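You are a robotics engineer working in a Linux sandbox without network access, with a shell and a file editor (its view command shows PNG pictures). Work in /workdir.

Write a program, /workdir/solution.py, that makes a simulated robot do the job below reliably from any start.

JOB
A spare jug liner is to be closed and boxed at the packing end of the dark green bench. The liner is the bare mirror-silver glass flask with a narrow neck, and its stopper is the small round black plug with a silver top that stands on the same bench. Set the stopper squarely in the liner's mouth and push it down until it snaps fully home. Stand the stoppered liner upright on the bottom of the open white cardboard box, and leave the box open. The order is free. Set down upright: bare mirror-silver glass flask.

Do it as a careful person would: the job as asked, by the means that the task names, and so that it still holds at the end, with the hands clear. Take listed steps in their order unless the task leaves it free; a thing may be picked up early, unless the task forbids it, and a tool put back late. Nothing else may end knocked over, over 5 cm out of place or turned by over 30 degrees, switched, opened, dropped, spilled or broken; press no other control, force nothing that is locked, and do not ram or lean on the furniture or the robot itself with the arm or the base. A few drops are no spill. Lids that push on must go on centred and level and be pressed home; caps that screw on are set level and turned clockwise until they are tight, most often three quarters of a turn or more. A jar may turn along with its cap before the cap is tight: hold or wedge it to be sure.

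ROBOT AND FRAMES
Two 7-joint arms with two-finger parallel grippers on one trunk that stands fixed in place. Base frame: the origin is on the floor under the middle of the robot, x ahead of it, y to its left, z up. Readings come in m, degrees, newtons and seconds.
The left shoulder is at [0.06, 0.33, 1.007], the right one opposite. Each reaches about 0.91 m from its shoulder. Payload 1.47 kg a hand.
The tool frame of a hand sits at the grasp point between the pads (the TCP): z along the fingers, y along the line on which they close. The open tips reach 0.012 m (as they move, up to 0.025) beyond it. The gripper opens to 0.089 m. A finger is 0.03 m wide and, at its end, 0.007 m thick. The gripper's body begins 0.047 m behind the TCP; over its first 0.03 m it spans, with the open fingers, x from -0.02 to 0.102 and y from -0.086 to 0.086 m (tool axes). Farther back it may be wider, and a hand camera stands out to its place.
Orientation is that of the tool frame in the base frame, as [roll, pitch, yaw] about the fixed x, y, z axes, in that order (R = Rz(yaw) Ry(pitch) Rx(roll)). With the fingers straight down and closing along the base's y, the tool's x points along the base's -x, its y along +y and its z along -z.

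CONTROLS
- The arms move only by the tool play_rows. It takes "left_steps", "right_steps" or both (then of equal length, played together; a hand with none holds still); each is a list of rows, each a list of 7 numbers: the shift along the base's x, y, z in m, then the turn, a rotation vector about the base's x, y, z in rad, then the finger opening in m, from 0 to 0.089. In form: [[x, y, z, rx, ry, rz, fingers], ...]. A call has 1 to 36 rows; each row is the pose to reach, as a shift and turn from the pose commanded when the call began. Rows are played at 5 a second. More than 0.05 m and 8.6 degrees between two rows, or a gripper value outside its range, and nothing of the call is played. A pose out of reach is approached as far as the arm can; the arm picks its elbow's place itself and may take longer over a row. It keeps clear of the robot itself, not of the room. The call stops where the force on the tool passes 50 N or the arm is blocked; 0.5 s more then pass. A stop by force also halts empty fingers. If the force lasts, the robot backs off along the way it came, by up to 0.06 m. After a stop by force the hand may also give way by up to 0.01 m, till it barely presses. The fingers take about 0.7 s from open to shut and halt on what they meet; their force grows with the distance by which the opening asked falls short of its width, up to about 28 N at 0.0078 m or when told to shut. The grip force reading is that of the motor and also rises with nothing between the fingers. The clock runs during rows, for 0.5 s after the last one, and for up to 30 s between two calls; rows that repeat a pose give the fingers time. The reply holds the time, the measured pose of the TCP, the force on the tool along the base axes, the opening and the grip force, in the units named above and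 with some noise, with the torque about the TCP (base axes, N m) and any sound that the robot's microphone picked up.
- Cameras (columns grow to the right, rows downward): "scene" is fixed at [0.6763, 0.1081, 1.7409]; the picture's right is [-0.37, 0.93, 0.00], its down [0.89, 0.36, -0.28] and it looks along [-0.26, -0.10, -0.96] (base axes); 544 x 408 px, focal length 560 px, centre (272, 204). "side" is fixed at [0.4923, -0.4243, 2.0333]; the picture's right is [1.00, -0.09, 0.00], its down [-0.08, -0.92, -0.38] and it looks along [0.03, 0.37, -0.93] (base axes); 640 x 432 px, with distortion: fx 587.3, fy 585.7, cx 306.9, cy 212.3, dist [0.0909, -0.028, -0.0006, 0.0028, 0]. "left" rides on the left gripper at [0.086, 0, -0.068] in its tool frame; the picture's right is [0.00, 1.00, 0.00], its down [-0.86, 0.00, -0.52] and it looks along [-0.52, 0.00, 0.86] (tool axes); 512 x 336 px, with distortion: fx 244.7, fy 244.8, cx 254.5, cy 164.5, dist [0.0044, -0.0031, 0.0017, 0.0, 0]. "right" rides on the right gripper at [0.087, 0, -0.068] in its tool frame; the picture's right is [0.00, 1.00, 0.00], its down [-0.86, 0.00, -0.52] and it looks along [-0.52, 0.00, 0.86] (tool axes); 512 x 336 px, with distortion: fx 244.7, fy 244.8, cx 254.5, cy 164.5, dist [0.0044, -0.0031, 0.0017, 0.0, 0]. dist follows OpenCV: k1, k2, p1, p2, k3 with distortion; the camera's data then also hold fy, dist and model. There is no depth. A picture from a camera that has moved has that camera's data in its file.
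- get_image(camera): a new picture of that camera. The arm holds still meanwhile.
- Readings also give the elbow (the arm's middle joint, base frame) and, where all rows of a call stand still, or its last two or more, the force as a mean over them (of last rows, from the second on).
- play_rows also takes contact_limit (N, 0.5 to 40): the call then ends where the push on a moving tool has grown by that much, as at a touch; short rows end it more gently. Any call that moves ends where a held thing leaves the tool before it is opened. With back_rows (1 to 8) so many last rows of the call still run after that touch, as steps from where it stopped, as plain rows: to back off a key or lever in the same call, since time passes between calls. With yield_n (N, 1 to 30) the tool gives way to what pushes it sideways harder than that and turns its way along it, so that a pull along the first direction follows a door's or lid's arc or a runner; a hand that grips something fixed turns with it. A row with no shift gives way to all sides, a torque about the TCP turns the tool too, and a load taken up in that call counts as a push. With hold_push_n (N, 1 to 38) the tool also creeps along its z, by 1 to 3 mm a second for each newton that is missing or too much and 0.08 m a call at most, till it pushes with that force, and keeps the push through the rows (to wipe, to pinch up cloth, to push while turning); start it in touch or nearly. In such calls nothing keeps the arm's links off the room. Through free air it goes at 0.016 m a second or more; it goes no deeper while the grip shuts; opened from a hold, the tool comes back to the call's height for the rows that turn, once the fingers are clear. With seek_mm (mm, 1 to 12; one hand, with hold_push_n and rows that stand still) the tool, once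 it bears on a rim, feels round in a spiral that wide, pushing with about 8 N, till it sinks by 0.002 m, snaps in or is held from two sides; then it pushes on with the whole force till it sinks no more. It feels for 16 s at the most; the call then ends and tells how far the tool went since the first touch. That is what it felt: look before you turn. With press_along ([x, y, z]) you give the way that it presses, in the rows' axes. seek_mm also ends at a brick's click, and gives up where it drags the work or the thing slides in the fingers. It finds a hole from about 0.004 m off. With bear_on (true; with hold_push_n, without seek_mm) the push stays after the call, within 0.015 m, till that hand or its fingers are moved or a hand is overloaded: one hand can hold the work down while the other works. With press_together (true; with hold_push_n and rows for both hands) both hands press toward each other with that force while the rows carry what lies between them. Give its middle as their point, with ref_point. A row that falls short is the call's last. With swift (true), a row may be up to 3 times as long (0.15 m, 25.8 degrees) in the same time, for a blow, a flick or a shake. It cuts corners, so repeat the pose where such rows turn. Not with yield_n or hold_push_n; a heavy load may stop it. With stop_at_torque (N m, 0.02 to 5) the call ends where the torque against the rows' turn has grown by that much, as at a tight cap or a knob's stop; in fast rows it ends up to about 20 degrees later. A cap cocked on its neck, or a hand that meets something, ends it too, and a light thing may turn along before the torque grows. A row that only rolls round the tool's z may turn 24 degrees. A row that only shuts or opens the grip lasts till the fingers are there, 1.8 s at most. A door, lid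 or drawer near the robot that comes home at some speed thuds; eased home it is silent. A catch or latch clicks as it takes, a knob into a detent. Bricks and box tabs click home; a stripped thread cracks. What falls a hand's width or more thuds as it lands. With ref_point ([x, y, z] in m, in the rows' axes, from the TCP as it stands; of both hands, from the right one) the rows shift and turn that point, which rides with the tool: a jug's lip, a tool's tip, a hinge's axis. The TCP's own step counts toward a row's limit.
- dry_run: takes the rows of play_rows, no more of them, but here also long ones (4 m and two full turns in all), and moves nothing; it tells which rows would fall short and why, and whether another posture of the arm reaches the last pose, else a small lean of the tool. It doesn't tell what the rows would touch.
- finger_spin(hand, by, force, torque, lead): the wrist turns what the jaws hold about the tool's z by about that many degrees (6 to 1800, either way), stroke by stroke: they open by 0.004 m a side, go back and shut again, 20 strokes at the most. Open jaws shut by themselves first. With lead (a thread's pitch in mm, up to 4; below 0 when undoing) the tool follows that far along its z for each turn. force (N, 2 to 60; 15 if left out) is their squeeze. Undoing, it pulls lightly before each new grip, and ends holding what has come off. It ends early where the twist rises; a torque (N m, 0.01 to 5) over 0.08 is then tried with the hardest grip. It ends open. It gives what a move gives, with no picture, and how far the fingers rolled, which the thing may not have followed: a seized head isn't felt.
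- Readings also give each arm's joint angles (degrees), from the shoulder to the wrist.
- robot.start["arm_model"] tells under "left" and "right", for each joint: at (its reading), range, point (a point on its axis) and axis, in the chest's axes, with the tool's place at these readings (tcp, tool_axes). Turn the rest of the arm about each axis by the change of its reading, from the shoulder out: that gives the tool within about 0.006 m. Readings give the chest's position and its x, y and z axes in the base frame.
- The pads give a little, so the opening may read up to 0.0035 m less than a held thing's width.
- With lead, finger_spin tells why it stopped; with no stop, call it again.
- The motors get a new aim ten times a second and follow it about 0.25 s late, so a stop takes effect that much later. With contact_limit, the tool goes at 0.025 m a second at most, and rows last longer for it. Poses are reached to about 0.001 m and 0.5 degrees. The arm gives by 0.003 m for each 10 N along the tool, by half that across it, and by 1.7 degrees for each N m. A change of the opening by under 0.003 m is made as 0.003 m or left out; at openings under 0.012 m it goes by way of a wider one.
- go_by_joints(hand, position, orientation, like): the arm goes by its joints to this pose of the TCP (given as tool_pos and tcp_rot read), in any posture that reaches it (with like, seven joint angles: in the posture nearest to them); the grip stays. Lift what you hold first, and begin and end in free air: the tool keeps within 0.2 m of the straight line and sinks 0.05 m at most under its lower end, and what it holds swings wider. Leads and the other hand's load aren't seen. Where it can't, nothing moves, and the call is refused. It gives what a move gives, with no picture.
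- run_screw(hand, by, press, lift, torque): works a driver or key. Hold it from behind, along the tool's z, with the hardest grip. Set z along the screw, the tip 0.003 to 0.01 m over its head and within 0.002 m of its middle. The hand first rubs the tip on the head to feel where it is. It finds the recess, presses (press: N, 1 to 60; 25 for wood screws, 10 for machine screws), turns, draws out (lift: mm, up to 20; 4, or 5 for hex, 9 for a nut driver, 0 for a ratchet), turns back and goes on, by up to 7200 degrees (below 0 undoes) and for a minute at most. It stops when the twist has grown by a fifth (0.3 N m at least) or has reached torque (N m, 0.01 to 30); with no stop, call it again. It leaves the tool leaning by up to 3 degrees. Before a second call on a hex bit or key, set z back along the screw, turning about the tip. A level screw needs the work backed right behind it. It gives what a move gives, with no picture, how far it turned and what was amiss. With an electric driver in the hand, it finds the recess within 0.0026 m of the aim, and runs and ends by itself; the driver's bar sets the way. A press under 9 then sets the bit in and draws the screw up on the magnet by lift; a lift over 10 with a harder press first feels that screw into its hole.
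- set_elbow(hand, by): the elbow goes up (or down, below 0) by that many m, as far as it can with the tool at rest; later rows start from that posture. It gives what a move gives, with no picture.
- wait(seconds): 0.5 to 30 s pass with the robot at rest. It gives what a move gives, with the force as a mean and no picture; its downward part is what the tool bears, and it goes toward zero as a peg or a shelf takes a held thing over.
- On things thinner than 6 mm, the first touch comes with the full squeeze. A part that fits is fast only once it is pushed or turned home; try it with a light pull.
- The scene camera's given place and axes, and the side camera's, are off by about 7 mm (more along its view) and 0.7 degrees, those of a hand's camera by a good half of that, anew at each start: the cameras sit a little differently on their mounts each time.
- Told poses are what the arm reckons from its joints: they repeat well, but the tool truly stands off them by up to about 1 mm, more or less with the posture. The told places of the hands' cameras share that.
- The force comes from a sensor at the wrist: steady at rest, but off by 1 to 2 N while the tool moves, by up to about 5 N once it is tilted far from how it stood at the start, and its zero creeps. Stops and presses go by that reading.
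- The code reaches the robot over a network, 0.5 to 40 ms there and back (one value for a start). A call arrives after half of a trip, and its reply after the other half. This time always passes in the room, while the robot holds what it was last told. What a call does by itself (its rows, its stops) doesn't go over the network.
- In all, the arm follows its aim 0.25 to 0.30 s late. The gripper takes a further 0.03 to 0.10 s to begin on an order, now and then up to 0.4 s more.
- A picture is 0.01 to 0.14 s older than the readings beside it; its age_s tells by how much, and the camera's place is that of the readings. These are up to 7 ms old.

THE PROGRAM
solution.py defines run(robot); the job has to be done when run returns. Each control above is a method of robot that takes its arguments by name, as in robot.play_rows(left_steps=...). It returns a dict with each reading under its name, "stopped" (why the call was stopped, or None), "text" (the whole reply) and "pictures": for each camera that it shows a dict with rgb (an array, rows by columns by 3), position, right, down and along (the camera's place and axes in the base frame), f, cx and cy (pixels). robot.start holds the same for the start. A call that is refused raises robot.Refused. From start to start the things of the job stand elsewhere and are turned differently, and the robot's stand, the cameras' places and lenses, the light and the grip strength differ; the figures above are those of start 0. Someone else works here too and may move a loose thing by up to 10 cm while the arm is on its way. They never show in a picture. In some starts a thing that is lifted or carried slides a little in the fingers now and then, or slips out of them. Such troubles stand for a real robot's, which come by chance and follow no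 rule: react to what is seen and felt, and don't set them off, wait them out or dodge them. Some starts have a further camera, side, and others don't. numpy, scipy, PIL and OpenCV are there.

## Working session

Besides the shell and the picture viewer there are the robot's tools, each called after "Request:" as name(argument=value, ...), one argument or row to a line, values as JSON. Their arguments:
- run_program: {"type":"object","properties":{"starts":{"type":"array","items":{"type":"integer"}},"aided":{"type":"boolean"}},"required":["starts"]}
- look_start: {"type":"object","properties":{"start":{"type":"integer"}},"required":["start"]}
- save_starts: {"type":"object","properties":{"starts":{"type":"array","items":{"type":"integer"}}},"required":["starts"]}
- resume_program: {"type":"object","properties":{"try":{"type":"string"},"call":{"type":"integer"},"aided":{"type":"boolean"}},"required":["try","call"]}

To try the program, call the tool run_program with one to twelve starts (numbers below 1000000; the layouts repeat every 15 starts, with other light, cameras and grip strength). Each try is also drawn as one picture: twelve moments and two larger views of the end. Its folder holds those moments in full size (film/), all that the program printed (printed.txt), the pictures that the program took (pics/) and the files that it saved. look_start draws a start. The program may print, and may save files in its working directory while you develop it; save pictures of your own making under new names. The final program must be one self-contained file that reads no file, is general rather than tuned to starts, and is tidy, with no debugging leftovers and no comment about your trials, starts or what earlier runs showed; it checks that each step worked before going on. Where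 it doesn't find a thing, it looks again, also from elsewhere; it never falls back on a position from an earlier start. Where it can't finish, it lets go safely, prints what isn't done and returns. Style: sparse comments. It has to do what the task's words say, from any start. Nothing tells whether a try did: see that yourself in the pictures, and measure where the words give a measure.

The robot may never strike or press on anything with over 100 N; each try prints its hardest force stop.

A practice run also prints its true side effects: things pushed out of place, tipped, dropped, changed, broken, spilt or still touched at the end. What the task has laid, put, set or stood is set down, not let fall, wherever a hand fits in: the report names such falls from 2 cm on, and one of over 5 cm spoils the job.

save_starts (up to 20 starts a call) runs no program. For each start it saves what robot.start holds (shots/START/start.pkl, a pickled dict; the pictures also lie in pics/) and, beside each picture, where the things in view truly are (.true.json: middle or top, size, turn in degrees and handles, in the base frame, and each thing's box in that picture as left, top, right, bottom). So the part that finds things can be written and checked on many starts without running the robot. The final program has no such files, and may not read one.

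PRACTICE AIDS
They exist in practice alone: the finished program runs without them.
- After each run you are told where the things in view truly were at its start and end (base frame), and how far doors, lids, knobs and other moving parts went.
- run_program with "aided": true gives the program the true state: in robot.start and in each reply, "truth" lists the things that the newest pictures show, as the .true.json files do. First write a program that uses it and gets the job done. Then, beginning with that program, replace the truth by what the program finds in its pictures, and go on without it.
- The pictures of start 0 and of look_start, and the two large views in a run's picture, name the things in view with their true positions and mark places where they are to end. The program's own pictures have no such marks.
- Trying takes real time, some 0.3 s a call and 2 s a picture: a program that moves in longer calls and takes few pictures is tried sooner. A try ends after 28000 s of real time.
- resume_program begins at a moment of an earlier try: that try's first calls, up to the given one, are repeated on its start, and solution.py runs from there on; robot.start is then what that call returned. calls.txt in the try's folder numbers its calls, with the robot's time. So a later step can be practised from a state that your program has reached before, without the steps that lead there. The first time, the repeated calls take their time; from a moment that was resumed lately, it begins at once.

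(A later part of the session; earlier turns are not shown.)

```bash
cd /workdir; ls; wc -l src/*; cat build.sh; cat src/a_head.py src/b_world.py src/c_hand.py
```

```text
build.sh
dev
old
pics
runs
shots
solution.py
src
start0
   75 src/a_head.py
  119 src/b_world.py
  274 src/c_hand.py
  118 src/d_plan.py
  260 src/e_see.py
  112 src/f_find.py
  406 src/g_job.py
  150 src/z_aided.py
   63 src/z_dev.py
  146 src/z_tol.py
 1723 total
#!/bin/bash
cd /workdir; cat src/a_head.py src/b_world.py src/c_hand.py src/d_plan.py src/e_see.py src/f_find.py src/g_job.py "$@" > solution.py; python -c "import ast;ast.parse(open('solution.py').read())"; wc -l solution.py
"""Close a glass jug liner with its stopper and stand it in the open box.

Things are found by matching their known shapes to the pictures. Every grip, view and path is
searched for reach and clearance. The stopper is pressed home on the bench, and the liner is
then carried by it.
"""
import itertools

import cv2
import numpy as np
from scipy import ndimage, spatial
from scipy.spatial.transform import Rotation

UP = np.array([0.0, 0.0, 1.0])
BENCH, BENCH_AREA = 0.75, ((0.42, 0.86), (-0.5, 0.5))
TRAVEL_HEIGHT = 1.15

# Round things as stacks of (radius, bottom, top) cylinders, and their edges as (radius, height).
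LINER_HEIGHT = 0.151
LINER_SOLID = [(0.05, 0.0, 0.115), (0.037, 0.115, 0.132), (0.026, 0.132, LINER_HEIGHT)]
STOPPER_HEIGHT, CAP_WIDTH = 0.055, 0.07
STOPPER_SOLID = [(0.016, 0.0, 0.021), (0.028, 0.021, 0.04), (0.035, 0.04, STOPPER_HEIGHT)]
RIM, MOUTH, DOME = (0.02315, 0.1497), (0.0171, 0.1485), (0.02074, 0.0537)
CAP = [(0.0338, 0.04), (0.0347, 0.0483), (0.0317, 0.0525)]
COLLAR = [(0.028, 0.04), (0.0274, 0.0222)]
PLUG = [(0.0159, 0.021), (0.0159, 0.0007)]

# The liner as (radius, height): spheres that fill it, and the bright outline that it shows when lying.
LINER_SPHERES = [(0.05, 0.046), (0.051, 0.068), (0.049, 0.09), (0.033, 0.122)]
LINER_OUTLINE = [(0.02, 0.002), (0.036, 0.012), (0.043, 0.03), (0.043, 0.095), (0.021, 0.135), (0.021, 0.15)]
LINER_RADIUS, BOTTOM_CURVE, LIP_HEIGHT, LIP_WIDTH = 0.046, 0.042, 0.1475, 0.047

# Heights over a thing's foot: of the grip on the stopper; of the stopper's foot and the belly on the liner.
GRIP_HEIGHT, SEATED, BELLY = 0.046, 0.138, 0.07

# Box walls as (direction, distance from the middle, half length, height); flaps hinge on top.
BOX_WALLS = [(0, 0.0925, 0.073, 0.215), (90, 0.0725, 0.093, 0.218),
             (180, 0.0925, 0.073, 0.215), (270, 0.0725, 0.093, 0.218)]
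FLAP_LENGTH, FLAP_INSET, FLAP_ANGLES = 0.0745, 0.0035, (40, 30, 40, 30)
BOX_FLOOR, BOX_RISE = 0.003, 0.26

WIDE, RELEASE = 0.089, 0.082
CAMERA_MOUNT = np.array([0.086, 0.0, -0.068])
MOUNT_SPREAD = [0.002, 0.002, 0.004, 0.004, 0.004, 0.004]
FEWEST_MARKS = 20
WRIST_REACH, WRIST_BACK, WRIST_OFFSET = 0.634, 0.247, 0.076
UPPER_ARM, FOREARM, ELBOW_SWING = 0.2977, 0.3511, 30
FOREARM_RADII = np.array([0.06, 0.06, 0.07, 0.09, 0.115])


class Setback(Exception):
    """A step did not work; the job goes on from a fresh look."""


def unit(v):
    return v / np.maximum(np.linalg.norm(v, axis=-1, keepdims=True), 1e-9)


def heading(degrees):
    a = np.radians(degrees)
    return np.stack([np.cos(a), np.sin(a), np.zeros_like(a)], -1)


def turn(vector):
    return Rotation.from_rotvec(vector).as_matrix()


def grid(*axes):
    return np.array(list(itertools.product(*axes)), float)


def raised(pose, height):
    return pose + [0, 0, height, 0, 0]


# ---------------------------------------------------------------- shapes and clearance

def box_plates(box):
    """Walls, then flaps, as (middle of the lower edge, along, up, half length, height).

    A box is [x, y, yaw, four flap angles].
    """
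    walls, flaps = [], []
    for (angle, distance, half, height), flap in zip(BOX_WALLS, np.radians(box[3:])):
        out, along = heading(box[2] + angle), heading(box[2] + angle + 90)
        foot = np.array([box[0], box[1], BENCH]) + distance * out
        walls.append((foot, along, UP, half, height))
        flaps.append((foot + height * UP, along, np.cos(flap) * UP + np.sin(flap) * out,
                      half - FLAP_INSET, FLAP_LENGTH))
    return walls + flaps


def box_distance(points, box):
    nearest = np.full(points.shape[:-1], np.inf)
    for foot, along, up, half, height in box_plates(box):
        axes = np.stack([along, up, np.cross(along, up)], 1)
        local = points @ axes - (foot + up * height / 2) @ axes
        beyond = np.maximum(np.abs(local) - [half, height / 2, 0], 0)
        nearest = np.minimum(nearest, np.einsum('...i,...i', beyond, beyond))
    return np.sqrt(nearest) - 0.0015


def standing(foot):
    return np.asarray(foot), np.eye(3)


def lying(mouth):
    """The foot and axes of a liner on its side, from the [x, y, z, heading] of its mouth."""
    axis = heading(mouth[3])
    return mouth[:3] - LINER_HEIGHT * axis, np.column_stack([np.cross(UP, axis), UP, axis])


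def solid_distance(points, solid, foot, axes):
    local = (points - foot) @ axes
    height, radius = local[..., 2], np.linalg.norm(local[..., :2], axis=-1)
    return np.min([np.hypot(np.maximum(radius - r, 0),
                            np.maximum(np.maximum(low - height, height - high), 0))
                   for r, low, high in solid], 0)


class World:
    """Where things are believed to be: the box, the feet of the liner and the stopper, the jugs.

    A liner that lies on its side is known by its mouth instead.
    Until the box is known, all the space that it could take up counts as filled.
    """

    def __init__(self):
        self.forget()

    def forget(self):
        self.box = self.liner = self.fallen = self.stopper = self.jugs = None

    def distance(self, points, skip=()):
        found = [np.full(points.shape[:-1], 0.1)]
        if 'bench' not in skip:
            found.append(points[..., 2] - BENCH)
        if self.box is None:
            found.append(np.hypot(np.maximum(BENCH_AREA[0][0] - points[..., 0], 0),
                                  np.maximum(points[..., 2] - BENCH - 0.29, 0)))
        elif 'box' not in skip:
            found.append(box_distance(points, self.box))
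        if self.liner is not None and 'liner' not in skip:
            found.append(solid_distance(points, LINER_SOLID, *standing(self.liner)))
        if self.fallen is not None and 'liner' not in skip:
            found.append(solid_distance(points, LINER_SOLID, *lying(self.fallen)))
        if self.stopper is not None and 'stopper' not in skip:
            found.append(solid_distance(points, STOPPER_SOLID, *standing(self.stopper)))
        if self.jugs is not None:
            found.append(self.jugs.query(points, distance_upper_bound=0.1)[0])
        return np.min(found, 0)


def hand_spheres(opening):
    """The hand as rows of [x, y, z, radius] in the tool frame."""
    tip, knuckle_y, knuckle_z = (np.interp(opening, [0, 0.07, WIDE], v) for v in
                                 ([0.025, 0.02, 0.014], [0.045, 0.07, 0.077], [-0.05, -0.056, -0.064]))
    finger = opening / 2 + 0.006
    rows = [(0.092, 0, -0.078, 0.021), (0.07, 0, -0.096, 0.01), (0.05, 0, -0.11, 0.01),
            (-0.038, 0, -0.095, 0.024), (0, 0, -0.07, 0.028), (0, 0, -0.17, 0.043),
            (0, 0, -0.21, 0.043), (0, 0, -0.25, 0.045)]
    for s in (-1, 1):
        rows += [(x, s * finger, tip - back, 0.008) for x in (-0.009, 0.009)
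                 for back in (0.006, 0.022, 0.038)]
        rows += [(0, s * knuckle_y, knuckle_z, 0.011),
                 (0, s * (knuckle_y + finger) / 2, (knuckle_z + tip - 0.04) / 2, 0.013),
                 (0, s * 0.027, -0.07, 0.029), (0, s * 0.021, -0.1, 0.034), (0, s * 0.013, -0.133, 0.039),
                 (0.015, s * 0.042, -0.056, 0.012), (-0.015, s * 0.042, -0.056, 0.012)]
    return np.array(rows)


def gripped(grip):
    """The stopper's foot and axes in the tool frame.

    A grip is the cap's [ahead, across, up] from the TCP, and the tool's tilt that holds it upright.
    """
    upright = turn([0, np.radians(grip[3] - 180), 0])
    return upright @ (grip[:3] - GRIP_HEIGHT * UP), upright


def load_of(grip, with_liner):
    """The point by which a load is steered, and the load as spheres, in the tool frame."""
    rows = [(0, 0, 0.013, 0.019), (0, 0, 0.034, 0.03)]
    rows += [(0.025 * x, 0.025 * y, 0.047, 0.012) for x, y, _ in heading(np.arange(0, 360, 45))]
    if with_liner:
        rows += [(0, 0, height - SEATED, radius) for radius, height in LINER_SPHERES]
    foot, upright = gripped(grip)
    return foot + with_liner * (BELLY - SEATED) * upright[:, 2], carried(np.array(rows), foot, upright)


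def carried(spheres, origin, axes):
    return np.column_stack([origin + spheres[:, :3] @ axes.T, spheres[:, 3]])


# ---------------------------------------------------------------- arms

class Hand:
    """One arm. A pose is [x, y, z, yaw, tilt] of a point that rides with the tool.

    Tilt is about the closing line. A pose out of reach leans toward the shoulder about that point.
    """

    def __init__(self, robot, name, world):
        self.robot, self.name, self.world = robot, name, world
        self.side = 1 if name == 'left' else -1
        self.reading = dict(robot.start)
        self.shoulder = (np.array(self.reading['chest position'])
                         + self.reading['arm_model'][name]['point'][0])
        self.aim = self.measured()
        self.opening = WIDE
        self.point, self.grip, self.load = np.zeros(3), None, None
        self.snapped = False
        x_axis = self.aim[1][:, 0]
        self.pose = np.array([*self.aim[0], np.degrees(np.arctan2(-x_axis[1], -x_axis[0])), 0.0])

    def call(self, control, **arguments):
        try:
            reply = getattr(self.robot, control)(**arguments)
        except self.robot.Refused as refusal:
            raise Setback(f'the robot refused a move: {refusal}') from None
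        self.reading.update(reply)
        self.snapped |= 'snap' in str(reply.get('heard'))

    def read(self, key):
        return np.array(self.reading[f'{self.name}_{key}'])

    def measured(self):
        return self.read('tool_pos'), Rotation.from_euler('xyz', self.read('tcp_rot'), degrees=True).as_matrix()

    def bearing(self, place):
        return np.degrees(np.arctan2(*(np.asarray(place)[..., :2] - self.shoulder[:2]).T[::-1]))

    def yaws(self, place, step=15):
        """The yaws that the last joint allows over this place."""
        return self.bearing(place) + self.side * np.arange(35, 336, step)

    def wound(self, yaw, place):
        """This yaw within the turn that the last joint has over this place."""
        return self.bearing(place) + self.side * (self.side * (yaw - self.bearing(place)) % 360)

    def wrist(self, tcp, axes):
        along = axes[..., 2]
        flange = tcp - WRIST_BACK * along
        home = self.shoulder - flange
        return flange + WRIST_OFFSET * unit(home - np.sum(home * along, -1, keepdims=True) * along)

    def frames(self, poses, point=None):
        """The TCPs, tool axes, leans and wrist distances of these poses."""
        poses = np.atleast_2d(poses)
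        point = self.point if point is None else point
        place = poses[:, :3]
        angles = np.column_stack([180 - poses[:, 4], poses[:, 3]])
        upright = Rotation.from_euler('yz', angles, degrees=True).as_matrix()
        hinge = np.cross(unit((place - self.shoulder) * [1, 1, 0]), UP)

        def leaned(rows, lean):
            axes = turn(hinge[rows] * np.radians(lean)[:, None]) @ upright[rows]
            tcp = place[rows] - axes @ point
            return tcp, axes, np.linalg.norm(self.wrist(tcp, axes) - self.shoulder, axis=1)

        every, lean = np.arange(len(poses)), np.zeros(len(poses))
        far = every[leaned(every, lean)[2] > WRIST_REACH]
        if len(far):
            low, high = np.zeros(len(far)), np.full(len(far), 40.0)
            for _ in range(7):
                middle = (low + high) / 2
                short = leaned(far, middle)[2] > WRIST_REACH
                low, high = np.where(short, middle, low), np.where(short, high, middle)
            lean[far] = high
        tcp, axes, stretch = leaned(every, lean)
        return tcp, axes, lean, stretch

    def elbow(self, wrist, swing):
        """The elbow's place when it is swung outward from its highest by so many degrees."""
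        span = np.linalg.norm(wrist - self.shoulder, axis=-1, keepdims=True)
        along = (wrist - self.shoulder) / span
        part = (span ** 2 + UPPER_ARM ** 2 - FOREARM ** 2) / (2 * span)
        up, swing = unit(UP - along[..., 2:] * along), np.radians(swing)
        aside = np.cos(swing) * up + self.side * np.sin(swing) * np.cross(up, along)
        return self.shoulder + part * along + np.sqrt(np.maximum(UPPER_ARM ** 2 - part ** 2, 0)) * aside

    def wrist_turns(self, tcp, axes):
        """Whether the last joint is off its stops and the wrist is not stretched straight."""
        wrist = self.wrist(tcp, axes)
        x, y, z = np.einsum('ni,nij->jn', unit(self.elbow(wrist, ELBOW_SWING / 2) - wrist), axes)
        return (np.abs(np.degrees(np.arctan2(y, x))) > 28) & (np.abs(z) < 0.95)

    def forearm_clearance(self, tcp, axes, skip):
        wrist = self.wrist(tcp, axes)
        centres = np.linspace(wrist, self.elbow(wrist, ELBOW_SWING), len(FOREARM_RADII), axis=1)
        return (self.world.distance(centres, skip) - FOREARM_RADII).min(1)

    def clearance(self, tcp, axes, spheres, skip=()):
        centres = tcp[:, None] + spheres[:, :3] @ axes.transpose(0, 2, 1)
        return (self.world.distance(centres, skip) - spheres[:, 3]).min(1)

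    def room(self, poses, skip=(), point=None, load=None, opening=None):
        """Clearance (below 0 where out of reach), lean and wrist distance at each pose."""
        tcp, axes, lean, stretch = self.frames(poses, point)
        load = self.load if load is None else load
        opening = opening or (WIDE if load is None else CAP_WIDTH)
        free = np.minimum(self.clearance(tcp, axes, hand_spheres(opening), skip),
                          self.forearm_clearance(tcp, axes, skip))
        if load is not None:
            free = np.minimum(free, self.clearance(tcp, axes, load, (*skip, 'bench')))
        reachable = (stretch <= WRIST_REACH + 0.002) & (stretch > 0.25)
        return np.where(reachable, free, -0.1), lean, stretch

    def set_point(self, point):
        self.point = np.array(point, float)
        self.pose[:3] = self.aim[0] + self.aim[1] @ self.point

    def hold(self, grip, with_liner=False):
        """Note how the stopper sits in the fingers; None for an empty hand."""
        self.grip = grip
        point, self.load = (np.zeros(3), None) if grip is None else load_of(grip, with_liner)
        self.set_point(point)

    def body(self):
        """The hand, its load and the arm as spheres in the base frame."""
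        tcp, axes = self.measured()
        own = hand_spheres(self.read('opening'))
        joints = [self.wrist(tcp, axes), self.read('elbow'), self.shoulder]
        links = np.concatenate([np.linspace(a, b, 7) for a, b in zip(joints, joints[1:])])
        return np.vstack([carried(own if self.load is None else np.vstack([own, self.load]), tcp, axes),
                          np.column_stack([links, np.full(len(links), 0.06)])])

    def jaws(self):
        own = hand_spheres(self.read('opening'))
        return carried(own[(np.abs(own[:, 1]) > 0.03) & (own[:, 3] < 0.014)], *self.measured())

    def play(self, tcps, axes, **options):
        """Send these frames as the rows of one call; tell whether it ran to its end."""
        turns = Rotation.from_matrix(np.array(axes) @ self.aim[1].T).as_rotvec()
        rows = np.column_stack([np.array(tcps) - self.aim[0], turns, np.full(len(turns), self.opening)])
        self.call('play_rows', **{f'{self.name}_steps': rows.tolist()}, **options)
        stopped = self.reading['stopped']
        self.aim = self.measured() if stopped else (np.array(tcps[-1]), np.array(axes[-1]))
        return not stopped

    def follow(self, path, step=0.035, twist=7.0, **options):
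        """Move through these poses; tell whether the last one was reached."""
        corners = [self.pose, *np.atleast_2d(path)]
        fine = np.concatenate([np.linspace(a, b, 300) for a, b in zip(corners, corners[1:])])
        tcp, axes = self.frames(fine)[:2]
        tcp, axes = np.vstack([[self.aim[0]], tcp]), np.vstack([[self.aim[1]], axes])
        angle = np.degrees(Rotation.from_matrix(axes[1:] @ axes[:-1].transpose(0, 2, 1)).magnitude())
        effort = np.cumsum(np.maximum(np.linalg.norm(np.diff(tcp, axis=0), axis=1) / step, angle / twist))
        count = int(np.ceil(effort[-1])) + 1
        marks = np.interp(np.arange(1, count + 2), [0, 1, count, count + 1],
                          [0, 0.5 / count, 1 - 0.5 / count, 1]) * effort[-1]
        picks = np.minimum(np.searchsorted(effort, marks), len(fine) - 1)
        picks[-1] = len(fine) - 1
        swept = np.cumsum(angle)[picks]
        parts = max(int(np.ceil(len(picks) / 36)), int(np.ceil(swept[-1] / 150)))
        while any(np.ptp(s) > 160 for s in np.array_split(swept, parts)):
            parts += 1
        for part in np.array_split(picks, parts):
            done = self.play(tcp[part + 1], axes[part + 1], **options)
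            here, turned = self.measured()
            if not done or np.linalg.norm(here - self.aim[0]) > 0.006:
                gap = (np.linalg.norm(tcp[1:] - here, axis=1)
                       + 0.05 * np.linalg.norm(axes[1:] - turned, axis=(1, 2)))
                self.aim, self.pose = (here, turned), fine[gap.argmin()].copy()
                self.set_point(self.point)
                return False
            self.pose = fine[part[-1]].copy()
        return True

    def route(self, goal):
        """The shortest of a family of up-back-and-over paths that stays clear, with its clearance."""
        start, goal = self.pose, np.array(goal, float)
        top = max(start[2], goal[2])
        paths = [np.array([start, start, (start + goal) / 2, (start + goal) / 2, goal, goal])]
        for rise, lift, first, last, late in grid((0, 0.05, 0.1, 0.17, 0.25), (0.3, 1), (0, 0.07, 0.15),
                                                  (0, 0.07, 0.15), (0, 1)):
            a, b, c, d = start.copy(), start.copy(), goal.copy(), goal.copy()
            b[2] = c[2] = top + rise
            a[2], d[2] = a[2] + lift * (b[2] - a[2]), d[2] + lift * (c[2] - d[2])
            b[:2] -= first * heading(self.bearing(start))[:2]
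            c[:2] -= last * heading(self.bearing(goal))[:2]
            if late and first + last == 0:
                continue
            if late:
                b[0] = c[0] = min(b[0], c[0])
            paths.append(np.array([start, a, b, c, d, goal]))
        lengths = [np.linalg.norm(np.diff(p[:, :3], axis=0), axis=1).sum() for p in paths]
        wanted = min(0.025, self.room([start, goal])[0].min() - 0.003)
        best = (-np.inf, None)
        for index in np.argsort(lengths, kind='stable'):
            path = paths[index]
            counts = [2 + int(np.linalg.norm((b - a) * [1, 1, 1, 0.002, 0.004]) / 0.012)
                      for a, b in zip(path, path[1:])]
            free = self.room(np.concatenate([np.linspace(a, b, n) for a, b, n in
                                             zip(path, path[1:], counts)]))[0].min()
            if free > best[0] + 0.001:
                best = (free, path[1:])
            if free >= wanted:
                break
        return best[1], best[0], wanted

    def move(self, path, **options):
        if not self.follow(path, **options):
            raise Setback(f'the {self.name} hand was stopped on its way ({self.reading["stopped"]})')

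    def raise_elbow(self):
        if self.read('elbow')[2] < self.elbow(self.wrist(*self.aim), 0.7 * ELBOW_SWING)[2]:
            self.call('set_elbow', hand=self.name, by=0.2)

    def travel(self, goal):
        path, free, wanted = self.route(goal)
        if free < min(wanted, 0.004):
            raise Setback(f'the {self.name} hand has no clear way')
        self.raise_elbow()
        self.move(path, **({} if self.load is None else {'step': 0.025, 'twist': 5}))

    def trim(self):
        """Take out what the tool stands off its aim."""
        wanted, self.aim = self.aim, self.measured()
        self.play([wanted[0]] * 2, [wanted[1]] * 2)

    def touch_down(self, pose):
        """Sink gently toward this pose; gives the height over it at which the load came to rest."""
        free = self.follow(pose, step=0.003, contact_limit=3)
        if free or not self.holds():
            raise Setback('nothing bore the load where it should have')
        return self.pose[2] - pose[2]

    def fingers(self, opening):
        self.opening = opening
        self.play([self.aim[0]] * 4, [self.aim[1]] * 4)

    def force(self):
        self.call('wait', seconds=0.6)
        return self.read('mean force')

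    def holds(self, width=CAP_WIDTH):
        return self.opening == 0 and abs(self.read('opening') - width) < 0.005

    def press(self, most):
        """Push straight down in small steps until a snap is heard or the push is too hard; then ease off."""
        (start, level), rest = self.measured(), self.force()
        self.snapped = False
        for _ in range(16):
            here, axes = self.measured()
            shift = (start - here) * [1, 1, 0] - 0.003 * UP
            self.play([self.aim[0] + shift] * 3, [level @ axes.T @ self.aim[1]] * 3)
            push, sunk = (self.read('mean force') - rest)[2], start[2] - self.measured()[0][2]
            if self.snapped or self.reading['stopped'] or push > most or sunk > 0.009:
                break
        eased = np.array([*start[:2], self.measured()[0][2]])
        self.play([(self.aim[0] + eased) / 2, eased, eased], [self.aim[1], level, level])
        self.set_point(self.point)
        return self.snapped

    def let_go(self, opening=WIDE):
        self.fingers(opening)
        self.hold(None)
        self.move(raised(self.pose, 0.06), step=0.012)

    def park(self):
        goal = np.array([0.33, 0.33 * self.side, TRAVEL_HEIGHT, 70 * self.side, 0])
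        if self.grip is not None:
            goal[[2, 4]] = TRAVEL_HEIGHT - 0.08, self.grip[3]
        if np.abs(self.pose - goal).max() > 0.005:
            self.travel(goal)
```

```bash
cd /workdir; cat src/d_plan.py; cat dev/tw.py
```

```text
# ---------------------------------------------------------------- choosing grips and views

def best_station(hand, places, tilt, rises, level, skip, near, **holding):
    """The best pose at one of these places, judged along the way straight up from it.

    Up to the rise `level` the tool may not lean. Gives (merit, pose, clearance).
    """
    poses = np.array([[*place, yaw, tilt] for place in places for yaw in hand.yaws(places[0])])
    column = np.repeat(poses[:, None], len(rises), 1)
    column[..., 2] += rises
    free, lean, stretch = (v.reshape(len(poses), -1) for v in hand.room(column.reshape(-1, 5), skip, **holding))
    low = np.asarray(rises) <= level
    free = np.where(lean[:, low].max(1) > 0, -0.1, free.min(1))
    merit = (np.minimum(free, 0.012) + 0.35 * np.clip(free, 0.012, 0.025)
             + 0.1 * np.minimum(WRIST_REACH - stretch[:, low].max(1), 0.03)
             - 6e-5 * lean.max(1) - 6e-6 * np.abs(poses[:, 3] - near)
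             - 0.05 * np.linalg.norm(poses[:, :3] - places[0], axis=1))
    best = merit.argmax()
    return merit[best], poses[best], free[best]


def plan_pick(hand, foot, tilt):
    return best_station(hand, [foot + GRIP_HEIGHT * UP], tilt, [0, 0.02, 0.04, 0.06], 0.02,
                        ('stopper',), hand.pose[3])


def plan_insert(hand, grip, near):
    """Where the stopper's foot goes in the mouth."""
    point, load = load_of(grip, False)
    return best_station(hand, [hand.world.liner + SEATED * UP], grip[3], [0, 0.02, 0.04, 0.06], 0.03,
                        ('stopper', 'liner'), near, point=point, load=load, opening=WIDE)


def plan_boxing(hand, grip, near):
    """Where the liner's belly goes in the box."""
    box = hand.world.box
    middle = np.array([box[0], box[1], BENCH + BOX_FLOOR + BELLY])
    places = [middle + a * heading(box[2]) + b * heading(box[2] + 90)
              for a, b in grid((0, -0.012, 0.012, -0.024, 0.024), (0, -0.008, 0.008))]
    point, load = load_of(grip, True)
    return best_station(hand, places, grip[3], [0, 0.02, 0.045, 0.07, 0.1, 0.14, 0.18, 0.22, BOX_RISE], 0.01,
                        ('stopper', 'liner'), near, point=point, load=load, opening=RELEASE)


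def plan_transfer(hands, plan_place):
    """The hand and the pose for taking the stopper so that it can also be put where it goes.

    Also gives the clearance of that choice.
    """
    best = (-np.inf, None, None, 0)
    for hand, tilt in itertools.product(hands, (0, -10, 10, -18, 18, -26, 26, -34)):
        merit, pose, free = plan_pick(hand, hand.world.stopper, tilt)
        cost = 8e-5 * abs(tilt)
        if free > 0 and merit - cost > best[0]:
            other, _, other_free = plan_place(hand, np.array([0, 0, 0, tilt]), pose[3])
            if min(merit, other) - cost > best[0]:
                best = (min(merit, other) - cost, hand, pose, min(free, other_free))
    if best[3] < 0.001:
        raise Setback('no grip leaves room for the hand')
    return best[1:]


def plan_righting(hands):
    """The hand, the point on its pads that takes the lip, and the lip's path as a lying liner rolls upright.

    The path begins a little way back from the grip.
    """
    mouth = hands[0].world.fallen
    axis, raising = heading(mouth[3]), np.arange(0, 91, 10.0)
    sine, cosine = np.sin(np.radians(raising)), np.cos(np.radians(raising))
    heights = ((LIP_HEIGHT - BOTTOM_CURVE) * sine + (LINER_RADIUS - BOTTOM_CURVE) * cosine + BOTTOM_CURVE
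               + np.interp(raising, [45, 75], [0, 0.003]))
    lip = np.append(mouth[:2], BENCH) - (LINER_HEIGHT - LIP_HEIGHT) * axis
    best = (-np.inf, 0)
    for hand, way, slope, run in itertools.product(hands, (1, -1), (60, 70, 45, 30, 15), (0.105, 0.07, 0.035, 0)):
        across, along = np.cos(np.radians(slope)), np.sin(np.radians(slope))
        point = np.array([0.006 * way, 0, 0.016])
        load = np.array([[*(point + (LIP_HEIGHT - height) * np.array([way * across, 0, along])), radius]
                         for radius, height in LINER_SPHERES])
        path = np.column_stack([lip - run * np.outer(1 - cosine, axis) + np.outer(heights, UP),
                                np.full(len(raising), hand.wound(mouth[3] + 90 - 90 * way, lip)),
                                way * (raising - slope)])
        path = np.vstack([path[0] + [*(0.06 * (along * axis + across * UP)), 0, 0], path])
        free, lean, stretch = hand.room(path, ('liner',), point, load)
        if lean.max() == 0 and hand.wrist_turns(*hand.frames(path, point)[:2]).all():
            stand = hand.world.distance(path[-1, :3], ('liner',))
            merit = (min(free.min(), 0.02) + 0.1 * min(WRIST_REACH - stretch.max(), 0.03)
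                     + 0.1 * stand + 0.02 * run - 1e-4 * abs(slope - 60))
            best = max(best, (merit, free.min(), hand, point, path), key=lambda plan: plan[0])
    if best[1] < 0.002:
        raise Setback('no hand has room to stand the liner up')
    return best[2:]


def plan_view(hand, target, distance, yaw, skip=(), tilt=0):
    """A pose near this yaw and tilt from which the hand's camera has a free view of the target."""
    options = grid(hand.yaws(target, 20), (0, -15, 15, 30, 45), (12, 22, 34), (1, 1.25, 1.6))
    if hand.load is not None:
        options = options[options[:, 2] < 25]
    aside = np.radians(options[:, 2])
    sight = np.column_stack([-np.sin(aside), 0 * aside, np.cos(aside)]) * (distance * options[:, 3:])
    axes = Rotation.from_euler('yz', np.column_stack([180 - options[:, 1], options[:, 0]]), degrees=True).as_matrix()
    place = target + np.einsum('nij,nj->ni', axes, hand.point - CAMERA_MOUNT - sight)
    poses = np.column_stack([place, options[:, :2]])
    free, lean, _ = hand.room(poses)
    toward = np.einsum('nij,nj->ni', axes, -sight)
    rays = target + toward[:, None] * np.linspace(0.15, 1, 14)[:, None]
    open_view = hand.world.distance(rays, ('bench', 'liner', 'stopper', *skip)).min(1)
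    slant = np.degrees(np.arccos(unit(toward)[:, 2]))
    cost = (np.abs(options[:, 0] - yaw) + 1.5 * np.abs(options[:, 1] - tilt) + np.abs(options[:, 2] - 22)
            + 3 * np.maximum(slant - 30 - tilt, 0) + 100 * (options[:, 3] - 1)
            + 8000 * np.maximum(0.025 - open_view, 0) + 5000 * np.maximum(0.03 - free, 0))
    cost[(free < 0.012) | (lean > 0)] = np.inf
    if not np.isfinite(cost.min()):
        raise Setback(f'the {hand.name} hand cannot get a view')
    return poses[cost.argmin()]


from ds import *
class Rb: pass
rb=Rb(); rb.start=pickle.load(open('/workdir/shots/8/start.pkl','rb')); W=World(); H=Hand(rb,'left',W); R=Hand(rb,'right',W)
for p,j in (([0.596,-0.013,0.95,90,31],-43.6),([0.596,0.06,0.90,270,0],112.7),([0.596,0.13,0.86,270,45],58.3),([0.578,0.089,0.802,102,-45],-123),([0.59,0.036,0.883,102,-5],-52)):
    tcp,ax=H.frames(np.array(p))[:2]; w=H.wrist(tcp,ax); x,y,z=np.einsum('ni,nij->jn',unit(H.elbow(w,15)-w),ax); print(j,np.degrees(np.arctan2(y,x))%360-180,z)
for mouth,box,st in (([0.58,0.08],[0.729,-0.223,99],[0.6,0.24]),([0.511,-0.023],[0.549,-0.223,119],[0.55,0.14]),([0.608,-0.06],[0.597,-0.315,-14],[0.6,0.14])):
  W.box=np.array([*box,40,35,40,25]); W.stopper=np.array([*st,BENCH]); out=[]
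  for phi in range(0,360,30):
    W.fallen=np.array([*mouth,0.796,phi])
    try: h,pt,path=plan_righting([H,R]); out.append(f'{phi}:{h.name[0]} {path[1,4]:.0f}>{path[-1,4]:.0f} run{np.linalg.norm(path[1,:2]-path[-1,:2]):.2f}')
    except Setback as e: out.append(f'{phi}:none')
  print(out)
```

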